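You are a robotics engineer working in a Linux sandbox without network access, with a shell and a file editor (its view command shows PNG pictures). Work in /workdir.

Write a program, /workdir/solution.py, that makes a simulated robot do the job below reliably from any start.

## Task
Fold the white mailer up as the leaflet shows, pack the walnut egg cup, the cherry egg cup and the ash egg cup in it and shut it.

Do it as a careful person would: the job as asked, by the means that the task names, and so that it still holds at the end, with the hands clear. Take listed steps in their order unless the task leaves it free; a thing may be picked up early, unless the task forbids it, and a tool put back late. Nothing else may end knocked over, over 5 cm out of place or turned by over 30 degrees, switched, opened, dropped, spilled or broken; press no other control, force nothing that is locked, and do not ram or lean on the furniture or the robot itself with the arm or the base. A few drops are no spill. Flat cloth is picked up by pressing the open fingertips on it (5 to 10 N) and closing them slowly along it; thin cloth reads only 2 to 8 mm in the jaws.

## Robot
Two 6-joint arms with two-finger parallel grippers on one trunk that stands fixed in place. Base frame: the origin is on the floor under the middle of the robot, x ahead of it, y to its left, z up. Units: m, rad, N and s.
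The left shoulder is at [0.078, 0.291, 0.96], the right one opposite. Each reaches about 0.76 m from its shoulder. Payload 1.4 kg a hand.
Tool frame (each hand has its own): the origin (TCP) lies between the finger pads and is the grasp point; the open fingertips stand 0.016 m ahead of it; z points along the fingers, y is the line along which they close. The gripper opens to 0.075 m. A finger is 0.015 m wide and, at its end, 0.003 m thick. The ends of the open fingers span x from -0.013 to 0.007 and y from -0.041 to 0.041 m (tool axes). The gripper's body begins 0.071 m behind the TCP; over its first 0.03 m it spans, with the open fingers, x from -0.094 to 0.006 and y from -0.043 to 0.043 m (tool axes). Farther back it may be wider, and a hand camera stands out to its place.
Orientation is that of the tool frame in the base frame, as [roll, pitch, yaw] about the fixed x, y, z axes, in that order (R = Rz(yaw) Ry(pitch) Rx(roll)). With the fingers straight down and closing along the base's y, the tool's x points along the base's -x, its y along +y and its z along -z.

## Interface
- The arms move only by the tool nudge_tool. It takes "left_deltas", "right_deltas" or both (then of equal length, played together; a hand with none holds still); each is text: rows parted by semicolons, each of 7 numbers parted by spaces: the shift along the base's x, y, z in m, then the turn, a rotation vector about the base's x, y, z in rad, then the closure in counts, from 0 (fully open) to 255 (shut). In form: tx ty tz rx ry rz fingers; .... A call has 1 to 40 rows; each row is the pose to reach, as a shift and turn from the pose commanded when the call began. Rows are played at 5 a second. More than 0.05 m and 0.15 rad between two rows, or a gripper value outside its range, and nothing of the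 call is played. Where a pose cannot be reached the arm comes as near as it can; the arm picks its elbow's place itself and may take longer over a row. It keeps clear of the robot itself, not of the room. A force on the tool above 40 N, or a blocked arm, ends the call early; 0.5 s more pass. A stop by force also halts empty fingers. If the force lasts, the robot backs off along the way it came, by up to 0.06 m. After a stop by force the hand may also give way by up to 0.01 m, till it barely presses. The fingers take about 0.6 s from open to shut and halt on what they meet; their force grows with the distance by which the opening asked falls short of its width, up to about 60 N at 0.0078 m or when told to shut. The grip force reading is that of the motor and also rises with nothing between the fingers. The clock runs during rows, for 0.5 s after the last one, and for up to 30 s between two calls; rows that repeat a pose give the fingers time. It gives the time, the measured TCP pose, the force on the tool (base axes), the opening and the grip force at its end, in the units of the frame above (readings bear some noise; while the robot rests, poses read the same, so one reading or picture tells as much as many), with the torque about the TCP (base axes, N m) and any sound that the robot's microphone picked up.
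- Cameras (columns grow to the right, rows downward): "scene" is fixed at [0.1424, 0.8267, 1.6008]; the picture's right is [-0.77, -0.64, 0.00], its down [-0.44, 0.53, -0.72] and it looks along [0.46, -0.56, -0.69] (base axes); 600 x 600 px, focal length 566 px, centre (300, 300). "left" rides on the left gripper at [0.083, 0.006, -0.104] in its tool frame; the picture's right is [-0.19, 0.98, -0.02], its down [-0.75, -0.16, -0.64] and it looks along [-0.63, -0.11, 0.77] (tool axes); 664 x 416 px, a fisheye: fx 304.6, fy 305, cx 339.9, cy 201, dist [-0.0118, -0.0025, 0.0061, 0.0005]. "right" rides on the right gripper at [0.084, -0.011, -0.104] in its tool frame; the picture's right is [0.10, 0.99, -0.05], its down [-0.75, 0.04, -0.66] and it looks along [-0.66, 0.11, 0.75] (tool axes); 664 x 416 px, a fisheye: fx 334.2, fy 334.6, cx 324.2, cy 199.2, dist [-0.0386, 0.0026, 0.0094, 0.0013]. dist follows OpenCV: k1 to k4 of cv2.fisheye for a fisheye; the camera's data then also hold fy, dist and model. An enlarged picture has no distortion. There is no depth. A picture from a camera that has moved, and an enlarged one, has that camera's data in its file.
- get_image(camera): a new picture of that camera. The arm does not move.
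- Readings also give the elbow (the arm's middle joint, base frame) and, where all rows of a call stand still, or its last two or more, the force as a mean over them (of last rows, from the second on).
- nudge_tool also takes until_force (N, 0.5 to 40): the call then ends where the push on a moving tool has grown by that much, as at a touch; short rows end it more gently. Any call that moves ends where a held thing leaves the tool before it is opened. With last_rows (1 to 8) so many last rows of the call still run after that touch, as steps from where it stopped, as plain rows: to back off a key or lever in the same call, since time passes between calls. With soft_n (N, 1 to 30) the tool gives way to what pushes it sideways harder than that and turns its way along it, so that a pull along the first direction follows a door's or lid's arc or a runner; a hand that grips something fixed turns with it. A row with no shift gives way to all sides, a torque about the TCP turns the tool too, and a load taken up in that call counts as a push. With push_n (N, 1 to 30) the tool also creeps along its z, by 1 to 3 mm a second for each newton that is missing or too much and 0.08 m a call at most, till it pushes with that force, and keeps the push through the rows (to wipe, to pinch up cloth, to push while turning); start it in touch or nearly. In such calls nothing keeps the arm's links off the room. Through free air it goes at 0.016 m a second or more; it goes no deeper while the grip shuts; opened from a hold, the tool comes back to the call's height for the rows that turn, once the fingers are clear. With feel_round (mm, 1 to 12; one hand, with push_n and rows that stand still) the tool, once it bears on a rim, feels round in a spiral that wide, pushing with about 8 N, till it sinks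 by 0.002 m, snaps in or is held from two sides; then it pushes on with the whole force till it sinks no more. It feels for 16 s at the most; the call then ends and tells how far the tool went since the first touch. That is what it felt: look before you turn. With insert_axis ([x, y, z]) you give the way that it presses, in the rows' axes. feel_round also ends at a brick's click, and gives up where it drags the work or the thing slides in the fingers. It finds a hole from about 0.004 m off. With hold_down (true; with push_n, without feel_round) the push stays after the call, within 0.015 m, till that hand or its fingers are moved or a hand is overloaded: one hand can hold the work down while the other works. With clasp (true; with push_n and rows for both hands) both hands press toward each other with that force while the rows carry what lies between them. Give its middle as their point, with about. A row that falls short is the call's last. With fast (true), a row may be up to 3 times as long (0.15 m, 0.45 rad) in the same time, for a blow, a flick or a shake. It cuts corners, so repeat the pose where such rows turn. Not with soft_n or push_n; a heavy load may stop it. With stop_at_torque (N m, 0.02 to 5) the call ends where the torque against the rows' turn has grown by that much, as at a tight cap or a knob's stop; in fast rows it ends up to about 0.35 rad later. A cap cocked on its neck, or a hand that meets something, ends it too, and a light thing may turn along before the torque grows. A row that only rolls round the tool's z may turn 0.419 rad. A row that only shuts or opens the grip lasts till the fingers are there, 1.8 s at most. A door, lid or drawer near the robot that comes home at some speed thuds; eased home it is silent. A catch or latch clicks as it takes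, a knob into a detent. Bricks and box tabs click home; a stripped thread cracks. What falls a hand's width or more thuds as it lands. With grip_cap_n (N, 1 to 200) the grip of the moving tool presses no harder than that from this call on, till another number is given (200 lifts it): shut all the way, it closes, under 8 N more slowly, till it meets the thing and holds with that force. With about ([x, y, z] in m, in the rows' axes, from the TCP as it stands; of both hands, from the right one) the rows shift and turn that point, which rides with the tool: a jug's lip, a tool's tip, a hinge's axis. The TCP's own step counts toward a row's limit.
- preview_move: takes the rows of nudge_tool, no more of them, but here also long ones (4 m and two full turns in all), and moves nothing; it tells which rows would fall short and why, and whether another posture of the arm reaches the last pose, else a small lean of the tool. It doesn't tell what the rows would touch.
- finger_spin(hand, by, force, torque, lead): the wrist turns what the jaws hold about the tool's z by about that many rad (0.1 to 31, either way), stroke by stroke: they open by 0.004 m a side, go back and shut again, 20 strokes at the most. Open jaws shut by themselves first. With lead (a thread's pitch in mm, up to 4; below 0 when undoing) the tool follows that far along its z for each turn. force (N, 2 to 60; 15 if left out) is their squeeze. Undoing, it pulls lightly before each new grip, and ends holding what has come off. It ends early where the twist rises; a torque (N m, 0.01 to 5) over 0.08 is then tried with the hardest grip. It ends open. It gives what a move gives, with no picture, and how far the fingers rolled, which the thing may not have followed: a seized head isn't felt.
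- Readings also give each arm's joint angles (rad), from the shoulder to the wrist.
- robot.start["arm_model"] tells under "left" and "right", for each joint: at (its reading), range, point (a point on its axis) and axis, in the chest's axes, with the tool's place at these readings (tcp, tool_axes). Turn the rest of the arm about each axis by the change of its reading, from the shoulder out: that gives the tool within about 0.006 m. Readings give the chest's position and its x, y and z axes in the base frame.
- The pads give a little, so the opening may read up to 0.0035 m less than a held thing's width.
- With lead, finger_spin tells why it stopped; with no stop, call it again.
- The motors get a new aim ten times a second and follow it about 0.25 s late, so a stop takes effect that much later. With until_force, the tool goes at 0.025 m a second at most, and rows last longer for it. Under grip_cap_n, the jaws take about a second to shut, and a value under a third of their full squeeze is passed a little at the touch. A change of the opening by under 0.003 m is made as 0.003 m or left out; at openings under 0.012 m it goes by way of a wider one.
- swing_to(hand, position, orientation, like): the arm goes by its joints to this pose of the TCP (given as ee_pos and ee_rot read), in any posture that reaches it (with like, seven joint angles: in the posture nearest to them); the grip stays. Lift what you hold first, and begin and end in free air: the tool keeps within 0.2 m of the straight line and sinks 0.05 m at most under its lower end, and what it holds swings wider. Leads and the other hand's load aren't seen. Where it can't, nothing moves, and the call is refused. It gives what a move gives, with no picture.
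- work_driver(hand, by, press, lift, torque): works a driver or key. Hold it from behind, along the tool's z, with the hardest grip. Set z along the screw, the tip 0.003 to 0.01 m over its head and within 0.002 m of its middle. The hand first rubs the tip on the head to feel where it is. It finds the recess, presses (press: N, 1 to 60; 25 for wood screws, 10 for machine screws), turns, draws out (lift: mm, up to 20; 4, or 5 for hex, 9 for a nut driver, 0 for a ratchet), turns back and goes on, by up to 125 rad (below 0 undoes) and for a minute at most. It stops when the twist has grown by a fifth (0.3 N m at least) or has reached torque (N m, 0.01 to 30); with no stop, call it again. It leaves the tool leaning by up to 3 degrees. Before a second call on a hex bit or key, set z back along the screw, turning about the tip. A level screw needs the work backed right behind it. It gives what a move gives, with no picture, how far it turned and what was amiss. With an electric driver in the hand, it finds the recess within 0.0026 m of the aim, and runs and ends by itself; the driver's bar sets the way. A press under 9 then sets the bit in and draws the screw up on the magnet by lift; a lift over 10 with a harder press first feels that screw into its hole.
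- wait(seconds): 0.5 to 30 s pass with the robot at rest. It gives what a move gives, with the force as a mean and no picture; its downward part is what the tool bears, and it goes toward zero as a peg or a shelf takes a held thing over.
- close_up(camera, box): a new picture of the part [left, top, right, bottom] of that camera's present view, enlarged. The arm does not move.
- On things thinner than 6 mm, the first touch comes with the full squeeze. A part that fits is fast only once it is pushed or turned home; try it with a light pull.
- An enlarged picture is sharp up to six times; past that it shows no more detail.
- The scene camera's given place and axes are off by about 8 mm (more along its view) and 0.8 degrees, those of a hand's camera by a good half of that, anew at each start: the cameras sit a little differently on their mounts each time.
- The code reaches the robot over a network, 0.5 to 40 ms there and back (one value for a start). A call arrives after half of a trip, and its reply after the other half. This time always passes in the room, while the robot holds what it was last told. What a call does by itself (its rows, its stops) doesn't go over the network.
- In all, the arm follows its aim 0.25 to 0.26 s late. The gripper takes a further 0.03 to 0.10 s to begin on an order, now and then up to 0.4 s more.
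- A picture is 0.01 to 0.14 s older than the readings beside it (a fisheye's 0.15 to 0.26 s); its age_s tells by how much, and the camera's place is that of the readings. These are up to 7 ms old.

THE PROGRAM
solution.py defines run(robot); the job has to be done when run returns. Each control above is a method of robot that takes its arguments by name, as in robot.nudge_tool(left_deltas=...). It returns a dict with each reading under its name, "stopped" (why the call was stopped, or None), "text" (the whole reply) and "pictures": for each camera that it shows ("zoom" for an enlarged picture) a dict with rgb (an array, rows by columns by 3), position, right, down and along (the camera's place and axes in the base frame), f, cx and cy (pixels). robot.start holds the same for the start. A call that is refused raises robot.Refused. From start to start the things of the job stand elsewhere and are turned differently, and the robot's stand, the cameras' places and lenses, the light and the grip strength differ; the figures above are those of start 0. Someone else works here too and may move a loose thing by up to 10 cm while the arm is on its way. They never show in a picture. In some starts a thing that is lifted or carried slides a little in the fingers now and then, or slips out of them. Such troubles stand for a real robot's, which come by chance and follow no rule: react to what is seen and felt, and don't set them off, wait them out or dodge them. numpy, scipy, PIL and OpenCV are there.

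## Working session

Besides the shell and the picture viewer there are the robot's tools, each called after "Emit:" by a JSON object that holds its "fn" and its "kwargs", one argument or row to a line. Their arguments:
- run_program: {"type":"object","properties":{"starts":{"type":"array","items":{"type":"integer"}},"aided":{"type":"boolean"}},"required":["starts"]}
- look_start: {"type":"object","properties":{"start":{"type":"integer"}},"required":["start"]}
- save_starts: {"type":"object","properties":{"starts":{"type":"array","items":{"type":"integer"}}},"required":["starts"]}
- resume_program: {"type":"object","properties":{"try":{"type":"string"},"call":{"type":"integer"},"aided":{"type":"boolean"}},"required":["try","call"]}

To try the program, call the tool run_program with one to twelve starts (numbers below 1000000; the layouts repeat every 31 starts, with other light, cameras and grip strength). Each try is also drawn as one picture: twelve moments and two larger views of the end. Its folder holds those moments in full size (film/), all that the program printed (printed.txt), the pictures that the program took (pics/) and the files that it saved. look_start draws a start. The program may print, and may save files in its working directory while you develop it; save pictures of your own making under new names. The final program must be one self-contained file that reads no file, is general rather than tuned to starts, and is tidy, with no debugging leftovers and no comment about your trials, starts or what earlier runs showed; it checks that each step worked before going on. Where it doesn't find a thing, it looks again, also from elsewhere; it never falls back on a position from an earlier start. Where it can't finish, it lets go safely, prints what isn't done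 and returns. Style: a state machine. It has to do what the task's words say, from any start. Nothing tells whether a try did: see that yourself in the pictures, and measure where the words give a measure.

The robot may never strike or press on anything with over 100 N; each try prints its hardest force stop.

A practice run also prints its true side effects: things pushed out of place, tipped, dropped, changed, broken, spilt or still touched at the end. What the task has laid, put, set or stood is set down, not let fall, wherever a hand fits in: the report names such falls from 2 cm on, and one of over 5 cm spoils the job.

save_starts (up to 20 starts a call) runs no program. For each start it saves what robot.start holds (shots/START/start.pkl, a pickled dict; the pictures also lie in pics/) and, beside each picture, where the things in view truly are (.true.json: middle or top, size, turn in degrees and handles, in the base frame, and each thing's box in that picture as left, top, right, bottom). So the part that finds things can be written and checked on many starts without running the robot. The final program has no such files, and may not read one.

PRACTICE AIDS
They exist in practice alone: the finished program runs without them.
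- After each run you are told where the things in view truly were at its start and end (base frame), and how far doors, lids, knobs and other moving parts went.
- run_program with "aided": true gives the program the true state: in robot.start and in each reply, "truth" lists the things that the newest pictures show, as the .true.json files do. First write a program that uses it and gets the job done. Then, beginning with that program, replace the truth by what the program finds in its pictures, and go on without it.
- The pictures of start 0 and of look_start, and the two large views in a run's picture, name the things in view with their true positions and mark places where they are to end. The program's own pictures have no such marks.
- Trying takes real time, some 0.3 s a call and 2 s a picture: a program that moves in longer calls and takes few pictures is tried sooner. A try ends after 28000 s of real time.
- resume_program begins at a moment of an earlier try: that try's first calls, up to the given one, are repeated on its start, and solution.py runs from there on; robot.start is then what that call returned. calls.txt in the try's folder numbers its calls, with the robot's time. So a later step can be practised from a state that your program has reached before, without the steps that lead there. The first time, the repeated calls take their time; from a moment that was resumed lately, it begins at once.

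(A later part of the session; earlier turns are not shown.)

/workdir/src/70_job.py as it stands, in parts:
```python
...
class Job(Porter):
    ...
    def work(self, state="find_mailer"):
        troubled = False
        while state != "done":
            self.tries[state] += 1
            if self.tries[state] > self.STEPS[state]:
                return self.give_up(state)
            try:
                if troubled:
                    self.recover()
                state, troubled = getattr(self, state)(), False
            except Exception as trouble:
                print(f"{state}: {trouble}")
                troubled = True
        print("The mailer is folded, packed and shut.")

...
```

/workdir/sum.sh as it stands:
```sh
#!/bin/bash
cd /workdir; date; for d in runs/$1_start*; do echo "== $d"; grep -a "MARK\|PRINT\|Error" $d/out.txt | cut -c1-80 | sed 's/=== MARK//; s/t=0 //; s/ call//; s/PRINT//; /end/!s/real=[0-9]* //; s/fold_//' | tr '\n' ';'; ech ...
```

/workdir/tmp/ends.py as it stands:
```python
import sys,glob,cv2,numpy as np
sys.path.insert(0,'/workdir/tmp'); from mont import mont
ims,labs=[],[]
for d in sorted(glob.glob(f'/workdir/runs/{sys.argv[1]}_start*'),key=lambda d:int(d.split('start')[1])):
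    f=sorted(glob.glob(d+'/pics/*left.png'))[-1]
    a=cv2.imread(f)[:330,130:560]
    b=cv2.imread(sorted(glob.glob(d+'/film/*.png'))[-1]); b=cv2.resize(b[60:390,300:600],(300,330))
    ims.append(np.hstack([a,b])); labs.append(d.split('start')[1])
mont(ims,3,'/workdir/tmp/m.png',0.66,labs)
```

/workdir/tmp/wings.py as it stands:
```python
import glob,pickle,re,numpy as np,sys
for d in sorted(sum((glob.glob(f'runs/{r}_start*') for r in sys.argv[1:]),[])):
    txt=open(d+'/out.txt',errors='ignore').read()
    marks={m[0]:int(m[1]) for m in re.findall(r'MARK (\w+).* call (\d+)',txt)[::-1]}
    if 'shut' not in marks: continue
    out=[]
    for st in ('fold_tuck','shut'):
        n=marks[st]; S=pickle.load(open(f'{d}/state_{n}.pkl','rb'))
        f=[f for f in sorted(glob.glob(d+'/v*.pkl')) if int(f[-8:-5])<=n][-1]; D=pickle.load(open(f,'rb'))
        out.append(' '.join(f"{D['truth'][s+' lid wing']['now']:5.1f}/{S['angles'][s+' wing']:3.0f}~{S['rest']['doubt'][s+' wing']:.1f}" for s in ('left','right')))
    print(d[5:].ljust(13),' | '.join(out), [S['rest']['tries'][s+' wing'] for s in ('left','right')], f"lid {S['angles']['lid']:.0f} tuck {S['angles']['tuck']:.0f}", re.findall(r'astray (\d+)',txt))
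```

Emit:
{"fn": "run_program", "kwargs": {
  "starts": [27,28,31415,55,56,57,58,59,60,61,80,81],
  "aided": true
}}

```text
start 27: the program ran to its end; ended at 1621 s after 549 calls; force stops 0; side effects: none; picture: runs/103_start27/film.png
truly, at the start (base frame, m): white mailer middle [0.436, 0.147, 0.74], turned 3.0 degrees; walnut egg cup middle [0.351, -0.105, 0.76], turned -93.0 degrees; white mailer inside top [0.436, 0.151, 0.741], turned 3.0 degrees; cherry egg cup middle [0.441, -0.22, 0.76], turned 149.0 degrees; ash egg cup middle [0.455, -0.069, 0.76], turned -43.0 degrees; white mailer left outer wall middle [0.319, 0.14, 0.74], turned to -0.0 degrees (shut 90.0, open 0.0); white mailer left wall top middle [0.289, 0.138, 0.74], turned to -0.0 degrees (shut 90.0, open 0.0); white mailer left back ear middle [0.317, 0.224, 0.74], turned to 0.0 degrees (shut 90.0, open 0.0); white mailer left inner wall middle [0.261, 0.137, 0.74], turned to -0.0 degrees (shut 90.0, open 0.0); white mailer back wall middle [0.431, 0.233, 0.74], turned to -0.0 degrees (shut 90.0, open 0.0); white mailer left front ear middle [0.328, 0.057, 0.74], turned to -0.0 degrees (shut 90.0, open 0.0); white mailer front wall middle [0.442, 0.062, 0.74], turned to 0.0 degrees (shut 90.0, open 0.0); white mailer left lid wing middle [0.324, 0.313, 0.74], turned to 0.0 degrees (shut 90.0, open 0.0); white mailer lid middle [0.426, 0.317, 0.74], turned to -0.0 degrees (shut 90.0, open 0.0); white mailer right outer wall middle [0.554, 0.154, 0.74], turned to -0.0 degrees (shut 90.0, open 0.0); white mailer right back ear middle [0.545, 0.238, 0.74], turned to 0.0 degrees (shut 90.0, open 0.0)
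truly, at the end (base frame, m): white mailer middle [0.41, 0.012, 0.74], turned -57.0 degrees; walnut egg cup middle [0.375, 0.045, 0.762], turned -22.0 degrees; cherry egg cup middle [0.427, 0.023, 0.762], turned 74.0 degrees; mailer leaflet middle [0.614, 0.521, 0.871], turned -78.0 degrees
truly, parts that move: white mailer left outer wall turns from 90 (shut) to 0 (open) degrees: -0 at the start, -0 to 90.5 on the way, 89.5 at the end; white mailer left wall top turns from 90 (shut) to 0 (open) degrees: -0 at the start, -0 to 103.3 on the way, 87.4 at the end; white mailer left back ear turns from 90 (shut) to 0 (open) degrees: 0 at the start, -5.2 to 155.7 on the way, 89.5 at the end; white mailer left inner wall turns from 90 (shut) to 0 (open) degrees: -0 at the start, -0 to 97.7 on the way, 91.8 at the end; white mailer back wall turns from 90 (shut) to 0 (open) degrees: -0 at the start, -0.5 to 91.7 on the way, 91.3 at the end; white mailer left front ear turns from 90 (shut) to 0 (open) degrees: -0 at the start, -66.1 to 148.7 on the way, 89.5 at the end; white mailer front wall turns from 90 (shut) to 0 (open) degrees: 0 at the start, 0 to 159.7 on the way, 89.1 at the end; white mailer left lid wing turns from 90 (shut) to 0 (open) degrees: 0 at the start, -6.7 to 167.8 on the way, 93.5 at the end

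start 28: the program ran to its end; ended at 1461 s after 493 calls; force stops 0; side effects: none; picture: runs/103_start28/film.png
truly, at the start (base frame, m): white mailer middle [0.508, 0.199, 0.749], turned -96.0 degrees; walnut egg cup middle [0.594, -0.22, 0.769], turned 107.0 degrees; white mailer inside top [0.512, 0.199, 0.75], turned -96.0 degrees; cherry egg cup middle [0.63, -0.076, 0.769], turned -107.0 degrees; ash egg cup middle [0.505, -0.132, 0.769], turned 43.0 degrees; white mailer right front ear middle [0.413, 0.095, 0.749], turned to -0.0 degrees (shut 90.0, open 0.0); white mailer front wall middle [0.423, 0.208, 0.749], turned to 0.0 degrees (shut 90.0, open 0.0); white mailer right outer wall middle [0.496, 0.082, 0.749], turned to 0.0 degrees (shut 90.0, open 0.0); white mailer right wall top middle [0.493, 0.053, 0.749], turned to 0.0 degrees (shut 90.0, open 0.0); white mailer left front ear middle [0.436, 0.322, 0.749], turned to -0.0 degrees (shut 90.0, open 0.0); white mailer right inner wall middle [0.49, 0.024, 0.749], turned to 0.0 degrees (shut 90.0, open 0.0); white mailer left outer wall middle [0.52, 0.317, 0.749], turned to 0.0 degrees (shut 90.0, open 0.0); white mailer right back ear middle [0.58, 0.077, 0.749], turned to 0.0 degrees (shut 90.0, open 0.0); white mailer back wall middle [0.593, 0.19, 0.749], turned to -0.0 degrees (shut 90.0, open 0.0); white mailer left wall top middle [0.523, 0.346, 0.749], turned to 0.0 degrees (shut 90.0, open 0.0); white mailer left inner wall middle [0.526, 0.374, 0.749], turned to 0.0 degrees (shut 90.0, open 0.0)
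truly, at the end (base frame, m): white mailer middle [0.509, 0.008, 0.749], turned -61.0 degrees; walnut egg cup middle [0.479, 0.044, 0.771], turned -176.0 degrees; white mailer inside top [0.513, 0.01, 0.75], turned -61.0 degrees; cherry egg cup middle [0.524, 0.023, 0.771], turned -121.0 degrees; ash egg cup middle [0.521, -0.039, 0.771], turned 128.0 degrees
truly, parts that move: white mailer right front ear turns from 90 (shut) to 0 (open) degrees: -0 at the start, -27.7 to 155.2 on the way, 89.5 at the end; white mailer front wall turns from 90 (shut) to 0 (open) degrees: 0 at the start, 0 to 149.6 on the way, 89.1 at the end; white mailer right outer wall turns from 90 (shut) to 0 (open) degrees: 0 at the start, -0.1 to 90.5 on the way, 89.5 at the end; white mailer right wall top turns from 90 (shut) to 0 (open) degrees: 0 at the start, -0.1 to 103.3 on the way, 87.9 at the end; white mailer left front ear turns from 90 (shut) to 0 (open) degrees: -0 at the start, -27.7 to 155.5 on the way, 89.5 at the end; white mailer right inner wall turns from 90 (shut) to 0 (open) degrees: 0 at the start, 0 to 96.1 on the way, 91.4 at the end; white mailer left outer wall turns from 90 (shut) to 0 (open) degrees: 0 at the start, 0 to 90.5 on the way, 89.5 at the end; white mailer right back ear turns from 90 (shut) to 0 (open) degrees: 0 at the start, -3.8 to 156.8 on the way, 89.5 at the end

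start 31415: the program ran to its end; ended at 1566 s after 532 calls; force stops 0; side effects: none; picture: runs/103_start31415/film.png
truly, at the start (base frame, m): white mailer middle [0.441, 0.21, 0.731], turned -93.0 degrees; walnut egg cup middle [0.607, 0.022, 0.75], turned 84.0 degrees; white mailer inside top [0.445, 0.21, 0.732], turned -93.0 degrees; cherry egg cup middle [0.579, -0.083, 0.75], turned 55.0 degrees; ash egg cup middle [0.526, -0.112, 0.75], turned 124.0 degrees; white mailer right front ear middle [0.351, 0.101, 0.731], turned to -0.0 degrees (shut 90.0, open 0.0); white mailer front wall middle [0.356, 0.215, 0.731], turned to 0.0 degrees (shut 90.0, open 0.0); white mailer right outer wall middle [0.434, 0.092, 0.731], turned to 0.0 degrees (shut 90.0, open 0.0); white mailer right wall top middle [0.433, 0.063, 0.731], turned to 0.0 degrees (shut 90.0, open 0.0); white mailer right inner wall middle [0.431, 0.034, 0.731], turned to 0.0 degrees (shut 90.0, open 0.0); white mailer left front ear middle [0.363, 0.329, 0.731], turned to -0.0 degrees (shut 90.0, open 0.0); white mailer right back ear middle [0.518, 0.092, 0.731], turned to 0.0 degrees (shut 90.0, open 0.0); white mailer left outer wall middle [0.447, 0.328, 0.731], turned to 0.0 degrees (shut 90.0, open 0.0); white mailer back wall middle [0.526, 0.205, 0.731], turned to -0.0 degrees (shut 90.0, open 0.0); white mailer left wall top middle [0.449, 0.357, 0.731], turned to 0.0 degrees (shut 90.0, open 0.0); white mailer left inner wall middle [0.45, 0.386, 0.731], turned to 0.0 degrees (shut 90.0, open 0.0)
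truly, at the end (base frame, m): white mailer middle [0.49, 0.008, 0.731], turned -59.0 degrees; walnut egg cup middle [0.457, 0.046, 0.752], turned 74.0 degrees; white mailer inside top [0.494, 0.01, 0.732], turned -59.0 degrees; cherry egg cup middle [0.51, 0.018, 0.752], turned 42.0 degrees
truly, parts that move: white mailer right front ear turns from 90 (shut) to 0 (open) degrees: -0 at the start, -13.6 to 150.7 on the way, 89.5 at the end; white mailer front wall turns from 90 (shut) to 0 (open) degrees: 0 at the start, 0 to 144.3 on the way, 89.2 at the end; white mailer right outer wall turns from 90 (shut) to 0 (open) degrees: 0 at the start, 0 to 90.5 on the way, 89.5 at the end; white mailer right wall top turns from 90 (shut) to 0 (open) degrees: 0 at the start, 0 to 102.4 on the way, 88 at the end; white mailer right inner wall turns from 90 (shut) to 0 (open) degrees: 0 at the start, 0 to 96.3 on the way, 91.2 at the end; white mailer left front ear turns from 90 (shut) to 0 (open) degrees: -0 at the start, -13.6 to 154.9 on the way, 89.5 at the end; white mailer right back ear turns from 90 (shut) to 0 (open) degrees: 0 at the start, -5.3 to 158.3 on the way, 89.5 at the end; white mailer left outer wall turns from 90 (shut) to 0 (open) degrees: 0 at the start, 0 to 90.5 on the way, 89.5 at the end

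start 55: the program ran to its end; ended at 1388 s after 452 calls; force stops 0; side effects: none; picture: runs/103_start55/film.png
truly, at the start (base frame, m): white mailer middle [0.474, 0.216, 0.736], turned -99.0 degrees; walnut egg cup middle [0.456, -0.139, 0.757], turned -6.0 degrees; white mailer inside top [0.478, 0.216, 0.737], turned -99.0 degrees; cherry egg cup middle [0.545, -0.078, 0.757], turned -86.0 degrees; ash egg cup middle [0.381, -0.104, 0.757], turned 145.0 degrees; white mailer right front ear middle [0.373, 0.116, 0.736], turned to -0.0 degrees (shut 90.0, open 0.0); white mailer front wall middle [0.39, 0.229, 0.736], turned to 0.0 degrees (shut 90.0, open 0.0); white mailer right outer wall middle [0.456, 0.1, 0.736], turned to -0.0 degrees (shut 90.0, open 0.0); white mailer right wall top middle [0.451, 0.071, 0.736], turned to 0.0 degrees (shut 90.0, open 0.0); white mailer right inner wall middle [0.447, 0.042, 0.736], turned to 0.0 degrees (shut 90.0, open 0.0); white mailer left front ear middle [0.408, 0.342, 0.736], turned to -0.0 degrees (shut 90.0, open 0.0); white mailer left outer wall middle [0.492, 0.333, 0.736], turned to -0.0 degrees (shut 90.0, open 0.0); white mailer right back ear middle [0.539, 0.091, 0.736], turned to 0.0 degrees (shut 90.0, open 0.0); white mailer back wall middle [0.558, 0.203, 0.736], turned to -0.0 degrees (shut 90.0, open 0.0); white mailer left wall top middle [0.496, 0.362, 0.736], turned to 0.0 degrees (shut 90.0, open 0.0); white mailer left inner wall middle [0.501, 0.39, 0.736], turned to 0.0 degrees (shut 90.0, open 0.0)
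truly, at the end (base frame, m): 
truly, parts that move: white mailer right front ear turns from 90 (shut) to 0 (open) degrees: -0 at the start, -24.2 to 151.3 on the way, 89.5 at the end; white mailer front wall turns from 90 (shut) to 0 (open) degrees: 0 at the start, 0 to 147.6 on the way, 89.1 at the end; white mailer right outer wall turns from 90 (shut) to 0 (open) degrees: -0 at the start, -0.2 to 90.5 on the way, 89.5 at the end; white mailer right wall top turns from 90 (shut) to 0 (open) degrees: 0 at the start, -0.1 to 103.3 on the way, 87.4 at the end; white mailer right inner wall turns from 90 (shut) to 0 (open) degrees: 0 at the start, 0 to 97.7 on the way, 91.8 at the end; white mailer left front ear turns from 90 (shut) to 0 (open) degrees: -0 at the start, -24.2 to 156.4 on the way, 89.5 at the end; white mailer left outer wall turns from 90 (shut) to 0 (open) degrees: -0 at the start, -0.1 to 90.5 on the way, 89.5 at the end; white mailer right back ear turns from 90 (shut) to 0 (open) degrees: 0 at the start, -10.1 to 158.1 on the way, 89.5 at the end

start 56: the program ran to its end; ended at 1406 s after 454 calls; force stops 0; side effects: none; picture: runs/103_start56/film.png
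truly, at the start (base frame, m): white mailer middle [0.469, 0.204, 0.736], turned -112.0 degrees; walnut egg cup middle [0.55, -0.053, 0.756], turned 77.0 degrees; white mailer inside top [0.473, 0.203, 0.737], turned -112.0 degrees; cherry egg cup middle [0.492, -0.166, 0.756], turned 92.0 degrees; ash egg cup middle [0.453, -0.065, 0.756], turned -61.0 degrees; white mailer front wall middle [0.39, 0.236, 0.736], turned to 0.0 degrees (shut 90.0, open 0.0); white mailer left front ear middle [0.433, 0.341, 0.736], turned to -0.0 degrees (shut 90.0, open 0.0); white mailer right front ear middle [0.349, 0.129, 0.736], turned to -0.0 degrees (shut 90.0, open 0.0); white mailer left outer wall middle [0.513, 0.314, 0.736], turned to -0.0 degrees (shut 90.0, open 0.0); white mailer right outer wall middle [0.425, 0.095, 0.736], turned to -0.0 degrees (shut 90.0, open 0.0); white mailer left wall top middle [0.524, 0.341, 0.736], turned to 0.0 degrees (shut 90.0, open 0.0); white mailer right wall top middle [0.415, 0.067, 0.736], turned to 0.0 degrees (shut 90.0, open 0.0); white mailer back wall middle [0.549, 0.172, 0.736], turned to -0.0 degrees (shut 90.0, open 0.0); white mailer left inner wall middle [0.534, 0.368, 0.736], turned to 0.0 degrees (shut 90.0, open 0.0); white mailer right inner wall middle [0.404, 0.041, 0.736], turned to 0.0 degrees (shut 90.0, open 0.0); white mailer left back ear middle [0.589, 0.279, 0.736], turned to 0.0 degrees (shut 90.0, open 0.0)
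truly, at the end (base frame, m): 
truly, parts that move: white mailer front wall turns from 90 (shut) to 0 (open) degrees: 0 at the start, 0 to 148.5 on the way, 89.1 at the end; white mailer left front ear turns from 90 (shut) to 0 (open) degrees: -0 at the start, -26.7 to 153 on the way, 89.5 at the end; white mailer right front ear turns from 90 (shut) to 0 (open) degrees: -0 at the start, -26.7 to 153.1 on the way, 89.5 at the end; white mailer left outer wall turns from 90 (shut) to 0 (open) degrees: -0 at the start, -0.2 to 90.5 on the way, 89.5 at the end; white mailer right outer wall turns from 90 (shut) to 0 (open) degrees: -0 at the start, -0 to 90.5 on the way, 89.5 at the end; white mailer left wall top turns from 90 (shut) to 0 (open) degrees: 0 at the start, 0 to 103.5 on the way, 87.2 at the end; white mailer right wall top turns from 90 (shut) to 0 (open) degrees: 0 at the start, 0 to 100.6 on the way, 87.5 at the end; white mailer back wall turns from 90 (shut) to 0 (open) degrees: -0 at the start, -0.3 to 91.8 on the way, 91.4 at the end

start 57: the program ran to its end; ended at 1400 s after 500 calls; force stops 0; side effects: none; picture: runs/103_start57/film.png
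truly, at the start (base frame, m): white mailer middle [0.499, 0.226, 0.748], turned 20.0 degrees; walnut egg cup middle [0.552, 0.065, 0.768], turned 73.0 degrees; white mailer inside top [0.498, 0.23, 0.749], turned 20.0 degrees; cherry egg cup middle [0.456, 0.059, 0.768], turned -8.0 degrees; ash egg cup middle [0.46, 0.001, 0.768], turned 71.0 degrees; white mailer left back ear middle [0.363, 0.266, 0.748], turned to 0.0 degrees (shut 90.0, open 0.0); white mailer left lid wing middle [0.343, 0.352, 0.748], turned to 0.0 degrees (shut 90.0, open 0.0); white mailer left inner wall middle [0.334, 0.165, 0.748], turned to -0.0 degrees (shut 90.0, open 0.0); white mailer left wall top middle [0.361, 0.175, 0.748], turned to -0.0 degrees (shut 90.0, open 0.0); white mailer left outer wall middle [0.389, 0.186, 0.748], turned to -0.0 degrees (shut 90.0, open 0.0); white mailer back wall middle [0.47, 0.307, 0.748], turned to -0.0 degrees (shut 90.0, open 0.0); white mailer lid middle [0.441, 0.386, 0.748], turned to -0.0 degrees (shut 90.0, open 0.0); white mailer left front ear middle [0.421, 0.108, 0.748], turned to -0.0 degrees (shut 90.0, open 0.0); white mailer tuck flap middle [0.413, 0.462, 0.748], turned to -0.0 degrees (shut 90.0, open 0.0); white mailer front wall middle [0.529, 0.146, 0.748], turned to 0.0 degrees (shut 90.0, open 0.0); white mailer right lid wing middle [0.536, 0.423, 0.748], turned to 0.0 degrees (shut 90.0, open 0.0)
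truly, at the end (base frame, m): mailer leaflet middle [0.612, 0.707, 0.88], turned -70.0 degrees
truly, parts that move: white mailer left back ear turns from 90 (shut) to 0 (open) degrees: 0 at the start, -5.1 to 156.9 on the way, 89.5 at the end; white mailer left lid wing turns from 90 (shut) to 0 (open) degrees: 0 at the start, -2.2 to 158.5 on the way, 91.9 at the end; white mailer left inner wall turns from 90 (shut) to 0 (open) degrees: -0 at the start, -0 to 100.9 on the way, 91.9 at the end; white mailer left wall top turns from 90 (shut) to 0 (open) degrees: -0 at the start, -0.1 to 102.9 on the way, 87.4 at the end; white mailer left outer wall turns from 90 (shut) to 0 (open) degrees: -0 at the start, -0 to 90.5 on the way, 89.5 at the end; white mailer back wall turns from 90 (shut) to 0 (open) degrees: -0 at the start, -0.2 to 91.8 on the way, 91.4 at the end; white mailer lid turns from 90 (shut) to 0 (open) degrees: -0 at the start, -53.5 to 90.7 on the way, 90.7 at the end; white mailer left front ear turns from 90 (shut) to 0 (open) degrees: -0 at the start, -18.2 to 156.5 on the way, 89.5 at the end

start 58: the program ran to its end; ended at 1498 s after 485 calls; force stops 0; side effects: none; picture: runs/103_start58/film.png
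truly, at the start (base frame, m): white mailer middle [0.436, 0.147, 0.74], turned 3.0 degrees; walnut egg cup middle [0.351, -0.105, 0.76], turned -93.0 degrees; white mailer inside top [0.436, 0.151, 0.741], turned 3.0 degrees; cherry egg cup middle [0.441, -0.22, 0.76], turned 149.0 degrees; ash egg cup middle [0.455, -0.069, 0.76], turned -43.0 degrees; white mailer left inner wall middle [0.261, 0.137, 0.74], turned to -0.0 degrees (shut 90.0, open 0.0); white mailer left wall top middle [0.289, 0.138, 0.74], turned to -0.0 degrees (shut 90.0, open 0.0); white mailer left front ear middle [0.328, 0.057, 0.74], turned to -0.0 degrees (shut 90.0, open 0.0); white mailer left outer wall middle [0.319, 0.14, 0.74], turned to -0.0 degrees (shut 90.0, open 0.0); white mailer left back ear middle [0.317, 0.224, 0.74], turned to 0.0 degrees (shut 90.0, open 0.0); white mailer front wall middle [0.442, 0.062, 0.74], turned to 0.0 degrees (shut 90.0, open 0.0); white mailer back wall middle [0.431, 0.233, 0.74], turned to -0.0 degrees (shut 90.0, open 0.0); white mailer left lid wing middle [0.324, 0.313, 0.74], turned to 0.0 degrees (shut 90.0, open 0.0); white mailer right front ear middle [0.555, 0.07, 0.74], turned to -0.0 degrees (shut 90.0, open 0.0); white mailer lid middle [0.426, 0.317, 0.74], turned to -0.0 degrees (shut 90.0, open 0.0); white mailer right outer wall middle [0.554, 0.154, 0.74], turned to -0.0 degrees (shut 90.0, open 0.0)
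truly, at the end (base frame, m): mailer leaflet middle [0.614, 0.521, 0.871], turned -78.0 degrees
truly, parts that move: white mailer left inner wall turns from 90 (shut) to 0 (open) degrees: -0 at the start, -0 to 108.9 on the way, 90.4 at the end; white mailer left wall top turns from 90 (shut) to 0 (open) degrees: -0 at the start, -0 to 102.8 on the way, 88.8 at the end; white mailer left front ear turns from 90 (shut) to 0 (open) degrees: -0 at the start, -13.6 to 155.2 on the way, 89.5 at the end; white mailer left outer wall turns from 90 (shut) to 0 (open) degrees: -0 at the start, -0 to 90.5 on the way, 89.5 at the end; white mailer left back ear turns from 90 (shut) to 0 (open) degrees: 0 at the start, -5.5 to 156.7 on the way, 89.5 at the end; white mailer front wall turns from 90 (shut) to 0 (open) degrees: 0 at the start, 0 to 144.3 on the way, 89.1 at the end; white mailer back wall turns from 90 (shut) to 0 (open) degrees: -0 at the start, -0.1 to 91.8 on the way, 91.4 at the end; white mailer left lid wing turns from 90 (shut) to 0 (open) degrees: 0 at the start, 0 to 158.8 on the way, 94.6 at the end

start 59: the program ran to its end; ended at 1674 s after 578 calls; force stops 0; side effects: none; picture: runs/103_start59/film.png
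truly, at the start (base frame, m): white mailer middle [0.508, 0.199, 0.749], turned -96.0 degrees; walnut egg cup middle [0.594, -0.22, 0.769], turned 107.0 degrees; white mailer inside top [0.512, 0.199, 0.75], turned -96.0 degrees; cherry egg cup middle [0.63, -0.076, 0.769], turned -107.0 degrees; ash egg cup middle [0.505, -0.132, 0.769], turned 43.0 degrees; white mailer front wall middle [0.423, 0.208, 0.749], turned to 0.0 degrees (shut 90.0, open 0.0); white mailer right front ear middle [0.413, 0.095, 0.749], turned to -0.0 degrees (shut 90.0, open 0.0); white mailer left front ear middle [0.436, 0.322, 0.749], turned to -0.0 degrees (shut 90.0, open 0.0); white mailer right outer wall middle [0.496, 0.082, 0.749], turned to 0.0 degrees (shut 90.0, open 0.0); white mailer right wall top middle [0.493, 0.053, 0.749], turned to 0.0 degrees (shut 90.0, open 0.0); white mailer right inner wall middle [0.49, 0.024, 0.749], turned to 0.0 degrees (shut 90.0, open 0.0); white mailer left outer wall middle [0.52, 0.317, 0.749], turned to 0.0 degrees (shut 90.0, open 0.0); white mailer left wall top middle [0.523, 0.346, 0.749], turned to 0.0 degrees (shut 90.0, open 0.0); white mailer back wall middle [0.593, 0.19, 0.749], turned to -0.0 degrees (shut 90.0, open 0.0); white mailer right back ear middle [0.58, 0.077, 0.749], turned to 0.0 degrees (shut 90.0, open 0.0); white mailer left inner wall middle [0.526, 0.374, 0.749], turned to 0.0 degrees (shut 90.0, open 0.0)
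truly, at the end (base frame, m): white mailer middle [0.506, 0.001, 0.749], turned -62.0 degrees; walnut egg cup middle [0.475, 0.035, 0.771], turned -175.0 degrees; white mailer inside top [0.509, 0.002, 0.75], turned -62.0 degrees; cherry egg cup middle [0.519, 0.015, 0.771], turned -122.0 degrees; ash egg cup middle [0.522, -0.04, 0.771], turned 141.0 degrees
truly, parts that move: white mailer front wall turns from 90 (shut) to 0 (open) degrees: 0 at the start, 0 to 145.4 on the way, 89.1 at the end; white mailer right front ear turns from 90 (shut) to 0 (open) degrees: -0 at the start, -17.7 to 150.5 on the way, 89.5 at the end; white mailer left front ear turns from 90 (shut) to 0 (open) degrees: -0 at the start, -17.7 to 154.2 on the way, 89.5 at the end; white mailer right outer wall turns from 90 (shut) to 0 (open) degrees: 0 at the start, 0 to 90.5 on the way, 89.5 at the end; white mailer right wall top turns from 90 (shut) to 0 (open) degrees: 0 at the start, -0.1 to 100.5 on the way, 88.5 at the end; white mailer right inner wall turns from 90 (shut) to 0 (open) degrees: 0 at the start, 0 to 97.7 on the way, 90.7 at the end; white mailer left outer wall turns from 90 (shut) to 0 (open) degrees: 0 at the start, 0 to 90.5 on the way, 89.5 at the end; white mailer left wall top turns from 90 (shut) to 0 (open) degrees: 0 at the start, 0 to 102.8 on the way, 87 at the end

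start 60: the program ran to its end; ended at 1475 s after 492 calls; force stops 0; side effects: none; picture: runs/103_start60/film.png
truly, at the start (base frame, m): white mailer middle [0.468, 0.242, 0.74], turned -109.0 degrees; walnut egg cup middle [0.619, -0.002, 0.76], turned -115.0 degrees; white mailer inside top [0.471, 0.24, 0.741], turned -109.0 degrees; cherry egg cup middle [0.501, -0.025, 0.76], turned -107.0 degrees; ash egg cup middle [0.613, -0.098, 0.76], turned -78.0 degrees; white mailer right front ear middle [0.351, 0.161, 0.74], turned to -0.0 degrees (shut 90.0, open 0.0); white mailer front wall middle [0.387, 0.27, 0.74], turned to 0.0 degrees (shut 90.0, open 0.0); white mailer right outer wall middle [0.429, 0.13, 0.74], turned to 0.0 degrees (shut 90.0, open 0.0); white mailer right wall top middle [0.419, 0.103, 0.74], turned to 0.0 degrees (shut 90.0, open 0.0); white mailer right inner wall middle [0.41, 0.075, 0.74], turned to 0.0 degrees (shut 90.0, open 0.0); white mailer right back ear middle [0.509, 0.106, 0.74], turned to 0.0 degrees (shut 90.0, open 0.0); white mailer left front ear middle [0.426, 0.377, 0.74], turned to -0.0 degrees (shut 90.0, open 0.0); white mailer back wall middle [0.548, 0.214, 0.74], turned to -0.0 degrees (shut 90.0, open 0.0); white mailer left outer wall middle [0.506, 0.353, 0.74], turned to 0.0 degrees (shut 90.0, open 0.0); white mailer left wall top middle [0.516, 0.381, 0.74], turned to 0.0 degrees (shut 90.0, open 0.0); white mailer right lid wing middle [0.597, 0.088, 0.74], turned to 0.0 degrees (shut 90.0, open 0.0)
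truly, at the end (base frame, m): white mailer middle [0.489, 0.013, 0.74], turned -58.0 degrees; walnut egg cup middle [0.463, 0.048, 0.762], turned -30.0 degrees; ash egg cup middle [0.505, -0.025, 0.762], turned 22.0 degrees
truly, parts that move: white mailer right front ear turns from 90 (shut) to 0 (open) degrees: -0 at the start, -12.2 to 152.4 on the way, 89.5 at the end; white mailer front wall turns from 90 (shut) to 0 (open) degrees: 0 at the start, 0 to 143.7 on the way, 89.2 at the end; white mailer right outer wall turns from 90 (shut) to 0 (open) degrees: 0 at the start, -0.1 to 90.5 on the way, 89.5 at the end; white mailer right wall top turns from 90 (shut) to 0 (open) degrees: 0 at the start, -0.1 to 103.2 on the way, 87.1 at the end; white mailer right inner wall turns from 90 (shut) to 0 (open) degrees: 0 at the start, 0 to 99.1 on the way, 92.2 at the end; white mailer right back ear turns from 90 (shut) to 0 (open) degrees: 0 at the start, -1.4 to 159.6 on the way, 89.5 at the end; white mailer left front ear turns from 90 (shut) to 0 (open) degrees: -0 at the start, -12.2 to 157.7 on the way, 89.5 at the end; white mailer back wall turns from 90 (shut) to 0 (open) degrees: -0 at the start, -0.7 to 91.8 on the way, 91.3 at the end

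start 61: the program ran to its end; ended at 1518 s after 489 calls; force stops 0; side effects: none; picture: runs/103_start61/film.png
truly, at the start (base frame, m): white mailer middle [0.494, 0.162, 0.733], turned -90.0 degrees; walnut egg cup middle [0.405, -0.05, 0.752], turned -109.0 degrees; white mailer inside top [0.498, 0.162, 0.734], turned -90.0 degrees; cherry egg cup middle [0.425, -0.129, 0.752], turned 101.0 degrees; ash egg cup middle [0.486, -0.198, 0.752], turned 54.0 degrees; white mailer front wall middle [0.409, 0.162, 0.733], turned to 0.0 degrees (shut 90.0, open 0.0); white mailer right front ear middle [0.409, 0.048, 0.733], turned to -0.0 degrees (shut 90.0, open 0.0); white mailer left front ear middle [0.411, 0.276, 0.733], turned to -0.0 degrees (shut 90.0, open 0.0); white mailer right outer wall middle [0.493, 0.044, 0.733], turned to 0.0 degrees (shut 90.0, open 0.0); white mailer right wall top middle [0.493, 0.014, 0.733], turned to 0.0 degrees (shut 90.0, open 0.0); white mailer right inner wall middle [0.493, -0.014, 0.733], turned to 0.0 degrees (shut 90.0, open 0.0); white mailer left outer wall middle [0.495, 0.28, 0.733], turned to 0.0 degrees (shut 90.0, open 0.0); white mailer left wall top middle [0.495, 0.309, 0.733], turned to 0.0 degrees (shut 90.0, open 0.0); white mailer back wall middle [0.579, 0.161, 0.733], turned to -0.0 degrees (shut 90.0, open 0.0); white mailer right back ear middle [0.577, 0.047, 0.733], turned to 0.0 degrees (shut 90.0, open 0.0); white mailer left inner wall middle [0.495, 0.338, 0.733], turned to 0.0 degrees (shut 90.0, open 0.0)
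truly, at the end (base frame, m): white mailer middle [0.486, 0.005, 0.733], turned -54.0 degrees; walnut egg cup middle [0.458, 0.041, 0.754], turned -23.0 degrees; white mailer inside top [0.489, 0.007, 0.734], turned -54.0 degrees; cherry egg cup middle [0.51, 0.026, 0.754], turned 108.0 degrees; ash egg cup middle [0.514, -0.026, 0.754], turned 154.0 degrees
truly, parts that move: white mailer front wall turns from 90 (shut) to 0 (open) degrees: 0 at the start, 0 to 148.4 on the way, 90.6 at the end; white mailer right front ear turns from 90 (shut) to 0 (open) degrees: -0 at the start, -26.4 to 152.5 on the way, 89.5 at the end; white mailer left front ear turns from 90 (shut) to 0 (open) degrees: -0 at the start, -26.4 to 153.6 on the way, 89.5 at the end; white mailer right outer wall turns from 90 (shut) to 0 (open) degrees: 0 at the start, 0 to 90.5 on the way, 89.5 at the end; white mailer right wall top turns from 90 (shut) to 0 (open) degrees: 0 at the start, 0 to 100.1 on the way, 88.9 at the end; white mailer right inner wall turns from 90 (shut) to 0 (open) degrees: 0 at the start, 0 to 100.9 on the way, 90.4 at the end; white mailer left outer wall turns from 90 (shut) to 0 (open) degrees: 0 at the start, 0 to 90.5 on the way, 89.5 at the end; white mailer left wall top turns from 90 (shut) to 0 (open) degrees: 0 at the start, 0 to 103 on the way, 87.1 at the end

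start 80: the program ran to its end; ended at 1428 s after 463 calls; force stops 0; side effects: none; picture: runs/103_start80/film.png
truly, at the start (base frame, m): white mailer middle [0.362, 0.059, 0.747], turned -91.0 degrees; walnut egg cup middle [0.37, -0.162, 0.767], turned 131.0 degrees; white mailer inside top [0.366, 0.059, 0.748], turned -91.0 degrees; cherry egg cup middle [0.431, -0.158, 0.767], turned -68.0 degrees; ash egg cup middle [0.303, -0.186, 0.767], turned 17.0 degrees; white mailer front wall middle [0.277, 0.06, 0.747], turned to 0.0 degrees (shut 90.0, open 0.0); white mailer left front ear middle [0.28, 0.174, 0.747], turned to -0.0 degrees (shut 90.0, open 0.0); white mailer left outer wall middle [0.364, 0.177, 0.747], turned to 0.0 degrees (shut 90.0, open 0.0); white mailer left wall top middle [0.364, 0.206, 0.747], turned to 0.0 degrees (shut 90.0, open 0.0); white mailer left inner wall middle [0.364, 0.235, 0.747], turned to 0.0 degrees (shut 90.0, open 0.0); white mailer back wall middle [0.447, 0.058, 0.747], turned to -0.0 degrees (shut 90.0, open 0.0); white mailer left back ear middle [0.448, 0.172, 0.747], turned to 0.0 degrees (shut 90.0, open 0.0); white mailer right front ear middle [0.276, -0.054, 0.747], turned to -0.0 degrees (shut 90.0, open 0.0); white mailer right outer wall middle [0.36, -0.059, 0.747], turned to 0.0 degrees (shut 90.0, open 0.0); white mailer right wall top middle [0.36, -0.088, 0.747], turned to 0.0 degrees (shut 90.0, open 0.0); white mailer right inner wall middle [0.359, -0.117, 0.747], turned to 0.0 degrees (shut 90.0, open 0.0)
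truly, at the end (base frame, m): 
truly, parts that move: white mailer front wall turns from 90 (shut) to 0 (open) degrees: 0 at the start, 0 to 161.2 on the way, 89.1 at the end; white mailer left front ear turns from 90 (shut) to 0 (open) degrees: -0 at the start, -72.6 to 153.7 on the way, 89.5 at the end; white mailer left outer wall turns from 90 (shut) to 0 (open) degrees: 0 at the start, -0.1 to 90.5 on the way, 89.5 at the end; white mailer left wall top turns from 90 (shut) to 0 (open) degrees: 0 at the start, 0 to 101.6 on the way, 88.3 at the end; white mailer left inner wall turns from 90 (shut) to 0 (open) degrees: 0 at the start, 0 to 108.3 on the way, 90.9 at the end; white mailer back wall turns from 90 (shut) to 0 (open) degrees: -0 at the start, -0.3 to 91.8 on the way, 91.4 at the end; white mailer left back ear turns from 90 (shut) to 0 (open) degrees: 0 at the start, -6.9 to 155.6 on the way, 89.5 at the end; white mailer right front ear turns from 90 (shut) to 0 (open) degrees: -0 at the start, -72.6 to 154.5 on the way, 89.5 at the end

start 81: the program ran to its end; ended at 1395 s after 474 calls; force stops 0; side effects: none; picture: runs/103_start81/film.png
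truly, at the start (base frame, m): white mailer middle [0.44, 0.206, 0.74], turned -53.0 degrees; walnut egg cup middle [0.416, -0.1, 0.76], turned 77.0 degrees; white mailer inside top [0.443, 0.209, 0.741], turned -53.0 degrees; cherry egg cup middle [0.378, 0.025, 0.76], turned 3.0 degrees; ash egg cup middle [0.547, -0.149, 0.76], turned 78.0 degrees; white mailer left front ear middle [0.305, 0.248, 0.74], turned to -0.0 degrees (shut 90.0, open 0.0); white mailer left outer wall middle [0.37, 0.301, 0.74], turned to -0.0 degrees (shut 90.0, open 0.0); white mailer left wall top middle [0.353, 0.325, 0.74], turned to 0.0 degrees (shut 90.0, open 0.0); white mailer front wall middle [0.372, 0.156, 0.74], turned to 0.0 degrees (shut 90.0, open 0.0); white mailer left inner wall middle [0.335, 0.348, 0.74], turned to 0.0 degrees (shut 90.0, open 0.0); white mailer left back ear middle [0.44, 0.348, 0.74], turned to 0.0 degrees (shut 90.0, open 0.0); white mailer back wall middle [0.509, 0.257, 0.74], turned to -0.0 degrees (shut 90.0, open 0.0); white mailer right front ear middle [0.441, 0.065, 0.74], turned to -0.0 degrees (shut 90.0, open 0.0); white mailer right outer wall middle [0.51, 0.112, 0.74], turned to 0.0 degrees (shut 90.0, open 0.0); white mailer left lid wing middle [0.518, 0.391, 0.74], turned to 0.0 degrees (shut 90.0, open 0.0); white mailer right wall top middle [0.528, 0.088, 0.74], turned to 0.0 degrees (shut 90.0, open 0.0)
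truly, at the end (base frame, m): white mailer middle [0.454, 0.01, 0.74], turned -58.0 degrees; walnut egg cup middle [0.424, 0.046, 0.762], turned 154.0 degrees
truly, parts that move: white mailer left front ear turns from 90 (shut) to 0 (open) degrees: -0 at the start, -22.8 to 151.5 on the way, 89.5 at the end; white mailer left outer wall turns from 90 (shut) to 0 (open) degrees: -0 at the start, -0 to 90.5 on the way, 89.5 at the end; white mailer left wall top turns from 90 (shut) to 0 (open) degrees: 0 at the start, -0.1 to 103.3 on the way, 87.4 at the end; white mailer front wall turns from 90 (shut) to 0 (open) degrees: 0 at the start, 0 to 147.1 on the way, 89.1 at the end; white mailer left inner wall turns from 90 (shut) to 0 (open) degrees: 0 at the start, 0 to 95.7 on the way, 91.8 at the end; white mailer left back ear turns from 90 (shut) to 0 (open) degrees: 0 at the start, -4.4 to 151.1 on the way, 89.5 at the end; white mailer back wall turns from 90 (shut) to 0 (open) degrees: -0 at the start, -0.1 to 91.7 on the way, 91.4 at the end; white mailer right front ear turns from 90 (shut) to 0 (open) degrees: -0 at the start, -22.8 to 151.1 on the way, 89.5 at the end
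```

```bash
cd /workdir && ./sum.sh 103 | sed 's/The mailer is folded, packed and shut./OK/' ; python3 tmp/wings.py 103 | cut -c1-150; python3 tmp/ends.py 103
```

```text
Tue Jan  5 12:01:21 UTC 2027
== runs/103_start27
 survey t=13 3; clear_cups 38; front 80; back 134; ears 169; walls 240; wings 329; wings: the mailer has moved; tuck 415; pack 437; pack: no free way for the right arm; pack: no free way for the right arm; shut 525; check_lid t=1606 545; leave 548; OK; end 549;
== runs/103_start28
 survey t=13 3; clear_cups 33; clear_cups: no egg cup is in the jaws; front 81; back 120; ears 153; walls 214; wings 288; tuck 392; pack 406; shut 470; check_lid t=1442 489; leave 492; OK; end 493;
== runs/103_start31415
 survey t=13 3; clear_cups 32; clear_cups: an egg cup isn't where it should be; front 84; back 111; back: no card is in the right jaws; ears 175; walls 247; wings 333; wings: the left arm can't reach; tuck 427; pack 439; shut 507; check_lid t=1546 526; leave 530; OK; end 532;
== runs/103_start55
 survey t=16 3; clear_cups 35; front 68; back 110; ears 142; walls 204; wings 288; tuck 365; pack 379; shut 432; check_lid t=1373 448; leave 451; OK; end 452;
== runs/103_start56
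 survey t=12 3; clear_cups 32; front 65; back 103; ears 139; walls 204; wings 290; tuck 363; pack 378; shut 433; check_lid t=1387 449; leave 452; OK; end 454;
== runs/103_start57
 survey t=12 3; clear_cups 35; front 73; back 151; ears 185; walls 251; wings 324; tuck 399; pack 413; shut 476; check_lid t=1385 496; leave 499; OK; end 500;
== runs/103_start58
 survey t=16 3; clear_cups 38; front 74; back 125; ears 161; walls 226; wings 326; tuck 395; pack 407; shut 464; check_lid t=1482 481; leave 484; OK; end 485;
== runs/103_start59
 survey t=12 3; clear_cups 40; front 81; front: the right arm was stopped on its way; back 131; ears 164; walls 226; wings 313; tuck 417; pack 435; shut 500; shut: there is no place for the next fold; shut: there is no place for the next fold; check_lid t=1657 574; leave 577; OK; end 578;
== runs/103_start60
 survey t=13 3; clear_cups 34; front 74; back 117; back: no hand can hold the mailer; ears 169; walls 238; wings 312; tuck 397; pack 414; shut 471; check_lid t=1456 488; leave 491; OK; end 492;
== runs/103_start61
 survey t=14 3; clear_cups 30; front 63; back 101; ears 137; walls 198; wings 281; tuck 348; pack 367; pack: an egg cup isn't where it should be; shut 432; shut: the lid doesn't follow the jaws; tuck 458; tuck: the arms have no room; tuck: the arms have no room; tuck: the arms have no room; tuck: the arms have no room; tuck: the arms have no room; tuck: the arms have no room; tuck: the arms have no room; tuck: the arms have no room; Not done: fold tuck, pack, shut, check lid, leave; end 489;
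== runs/103_start80
 survey t=14 3; clear_cups 39; front 75; back 102; ears 137; walls 207; wings 300; tuck 370; pack 384; shut 443; check_lid t=1411 459; leave 462; OK; end 463;
== runs/103_start81
 survey t=13 3; clear_cups 31; front 68; back 117; ears 153; walls 219; wings 288; wings: the mailer has moved; tuck 377; pack 391; shut 453; check_lid t=1376 469; leave 472; OK; end 474;
103_start27    93.5/ 91~0.9  94.1/ 93~0.3 |  93.5/ 95~1.0  92.7/ 96~0.5 [2, 1] lid -29 tuck 56 ['3', '8', '8']
103_start28    93.6/ 95~3.0  96.3/ 97~0.6 |  93.5/ 96~0.8  96.2/ 98~0.4 [2, 2] lid -28 tuck 62 ['3', '9', '10']
103_start31415  98.7/100~2.4  94.6/ 96~0.6 |  98.7/ 99~0.7  94.5/ 97~0.4 [2, 1] lid -29 tuck 58 ['0', '6', '4']
103_start55    94.5/ 97~1.2  94.4/ 97~0.6 |  94.5/ 98~1.3  94.4/ 95~1.0 [1, 1] lid -30 tuck 59 ['1', '9', '8']
103_start56    95.1/ 93~0.9  96.1/ 98~0.4 |  95.0/ 95~0.7  96.0/ 98~0.5 [1, 1] lid -29 tuck 60 ['3', '8', '7']
103_start57    91.9/ 93~4.3  94.3/ 96~0.4 |  91.9/ 94~1.8  94.3/ 96~0.5 [1, 1] lid -29 tuck 60 ['4', '8', '8']
103_start58    94.6/ 94~1.2  94.4/ 96~0.8 |  94.6/ 93~0.8  94.3/ 96~0.7 [1, 1] lid -29 tuck 60 ['3', '8', '7']
103_start59    97.3/ 96~4.3  89.9/ 92~0.5 |  97.2/ 98~0.4  89.9/ 93~0.9 [2, 1] lid -26 tuck 58 ['3', '9', '12']
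103_start60    98.7/ 98~3.7  94.0/ 93~0.5 |  98.6/100~0.7  93.9/ 97~0.6 [2, 1] lid -29 tuck 59 ['8', '11', '10']
103_start61    95.1/ 93~1.2  89.8/ 92~0.4 |  95.0/ 95~0.9  89.8/ 94~1.0 [1, 1] lid -28 tuck 59 ['4', '15', '22']
103_start80    95.7/ 96~2.2  90.2/ 92~0.5 |  95.7/ 99~1.0  90.1/ 92~0.4 [1, 1] lid -30 tuck 60 ['4', '8', '6']
103_start81    98.8/ 97~0.8  93.8/ 94~0.4 |  98.3/ 98~0.7  93.8/ 94~0.7 [2, 1] lid -29 tuck 58 ['5', '10', '9']
```

View /workdir/tmp/m.png

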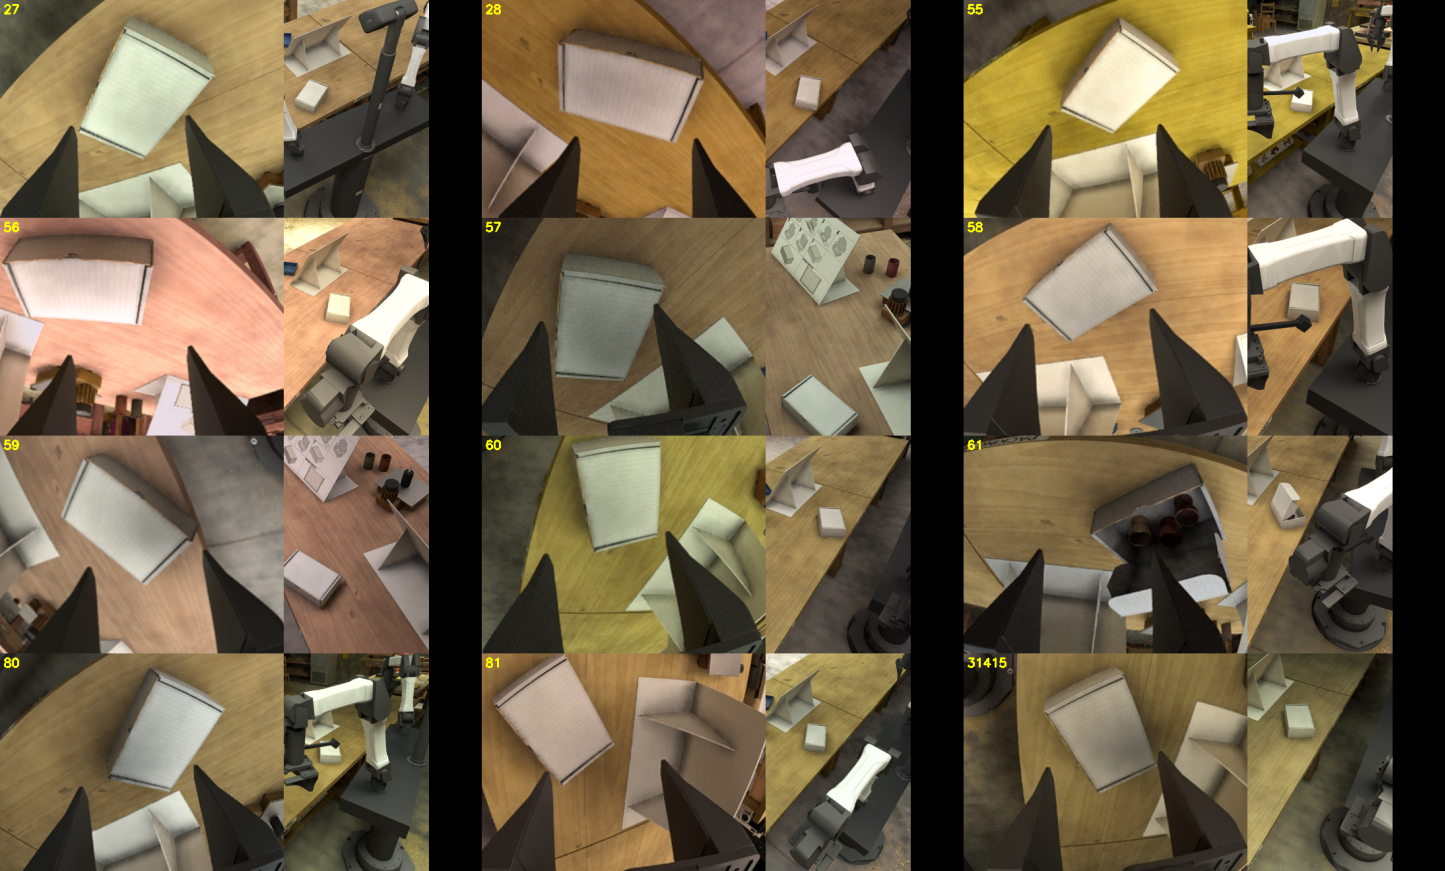

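```bash
cd /workdir; awk '/MARK shut/{p=1} p' runs/103_start61/out.txt | cut -c1-260 | head -70
```

```text
=== MARK shut t=0 real=1715 call 432
[438] look r 0.71x453 1.3s box=[486  -3 733],-61,0 est=[481.   -3.1 732.5],-61.1  rw=90/91
[444] look l 0.91x272 0.1s box=[488  -3 733],-61,0 est=[482.7  -3.3 732.6],-61.0  tuck=59/58
   astray 4 o=37
   astray 15 o=36
   astray 22 o=36
PRINT shut: the lid doesn't follow the jaws
[456] look l 0.80x541 4.5s box=[486   5 733],-54,0 est=[478.8   1.2 732.7],-54.2  lid=20/19 tuck=79/78
[458] look l 0.91x580 0.6s box=[486   5 733],-54,0 est=[481.3   4.4 732.7],-53.3  rw=90/88
=== MARK fold_tuck t=0 real=1844 call 458
  best_place -3 None 0s
  best_place 7 (473,40,-90) 1s
  carry None (481,4,-53) 0s
PRINT fold_tuck: the arms have no room
[459] look s 0.92x770 0.1s box=[486   5 733],-54,0 est=[480.7   4.6 732.7],-53.6 
[462] look r 0.83x694 0.3s box=[486   5 733],-54,0 est=[481.2   5.4 732.8],-53.3  tuck=79/80
  search_cups [] true [458  41 754] [510  26 754] [514 -26 754] edge 369,-5.1 0s
-- fold_tuck 462
  best_place -3 None 0s
  best_place 7 (473,40,-90) 1s
  carry None (481,5,-53) 0s
PRINT fold_tuck: the arms have no room
[463] look s 0.90x753 0.1s box=[486   5 733],-54,0 est=[480.8   4.6 732.8],-53.5 
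[466] look r 0.83x606 0.3s box=[486   5 733],-54,0 est=[481.1   5.9 732.9],-53.2  lw=95/93
  search_cups [] true [458  41 754] [510  26 754] [514 -26 754] edge 369,-5.1 0s
-- fold_tuck 466
  best_place -3 None 0s
  best_place 7 (473,40,-90) 1s
  carry None (481,6,-53) 0s
PRINT fold_tuck: the arms have no room
[467] look s 0.89x753 0.1s box=[486   5 733],-54,0 est=[480.9   4.7 732.9],-53.5 
[470] look r 0.87x528 0.1s box=[486   5 733],-54,0 est=[481.7   5.8 733. ],-53.5 
  search_cups [] true [458  41 754] [510  26 754] [514 -26 754] edge 369,-5.1 0s
-- fold_tuck 470
  best_place -3 None 0s
  best_place 7 (473,40,-90) 1s
  carry None (482,6,-53) 0s
PRINT fold_tuck: the arms have no room
[471] look s 0.91x771 0.1s box=[486   5 733],-54,0 est=[481.    4.8 733. ],-53.5 
[474] look r 0.85x585 0.1s box=[486   5 733],-54,0 est=[480.2   5.7 732.9],-53.4 
  search_cups [] true [458  41 754] [510  26 754] [514 -26 754] edge 369,-5.1 0s
-- fold_tuck 474
  best_place -3 None 0s
  best_place 7 (473,40,-90) 1s
  carry None (480,6,-53) 0s
PRINT fold_tuck: the arms have no room
[475] look s 0.91x753 0.1s box=[486   5 733],-54,0 est=[480.9   4.8 732.9],-53.5 
[478] look r 0.85x549 0.1s box=[486   5 733],-54,0 est=[479.9   5.8 732.9],-53.7 
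  search_cups [] true [458  41 754] [510  26 754] [514 -26 754] edge 369,-5.1 0s
-- fold_tuck 478
  best_place -3 None 0s
  best_place 7 (473,40,-90) 1s
  carry None (480,6,-54) 0s
PRINT fold_tuck: the arms have no room
[479] look s 0.91x753 0.1s box=[486   5 733],-54,0 est=[480.9   4.9 732.9],-53.5 
[482] look r 0.83x690 0.3s box=[486   5 733],-54,0 est=[481.9   7.  733. ],-53.0  tuck=79/78 rw=90/91
[484] look r 0.83x674 0.3s box=[486   5 733],-54,0 est=[480.8   5.9 733. ],-53.3  tuck=79/80 lw=95/96 rw=90/88
  search_cups [] true [458  41 754] [510  26 754] [514 -26 754] edge 369,-5.1 0s
-- fold_tuck 484
  best_place -3 None 0s
  best_place 7 (473,40,-90) 1s
  carry None (481,6,-53) 0s
PRINT fold_tuck: the arms have no room
[485] look s 0.91x770 0.1s box=[486   5 733],-54,0 est=[481.1   5.2 733. ],-53.5 
[488] look r 0.85x639 0.1s box=[486   5 733],-54,0 est=[481.    5.5 733. ],-53.3  lw=95/94
  search_cups [] true [458  41 754] [510  26 754] [514 -26 754] edge 369,-5.1 0s
-- fold_tuck 488
  best_place -3 None 0s
  best_place 7 (473,40,-90) 1s
  carry None (481,6,-53) 0s
```

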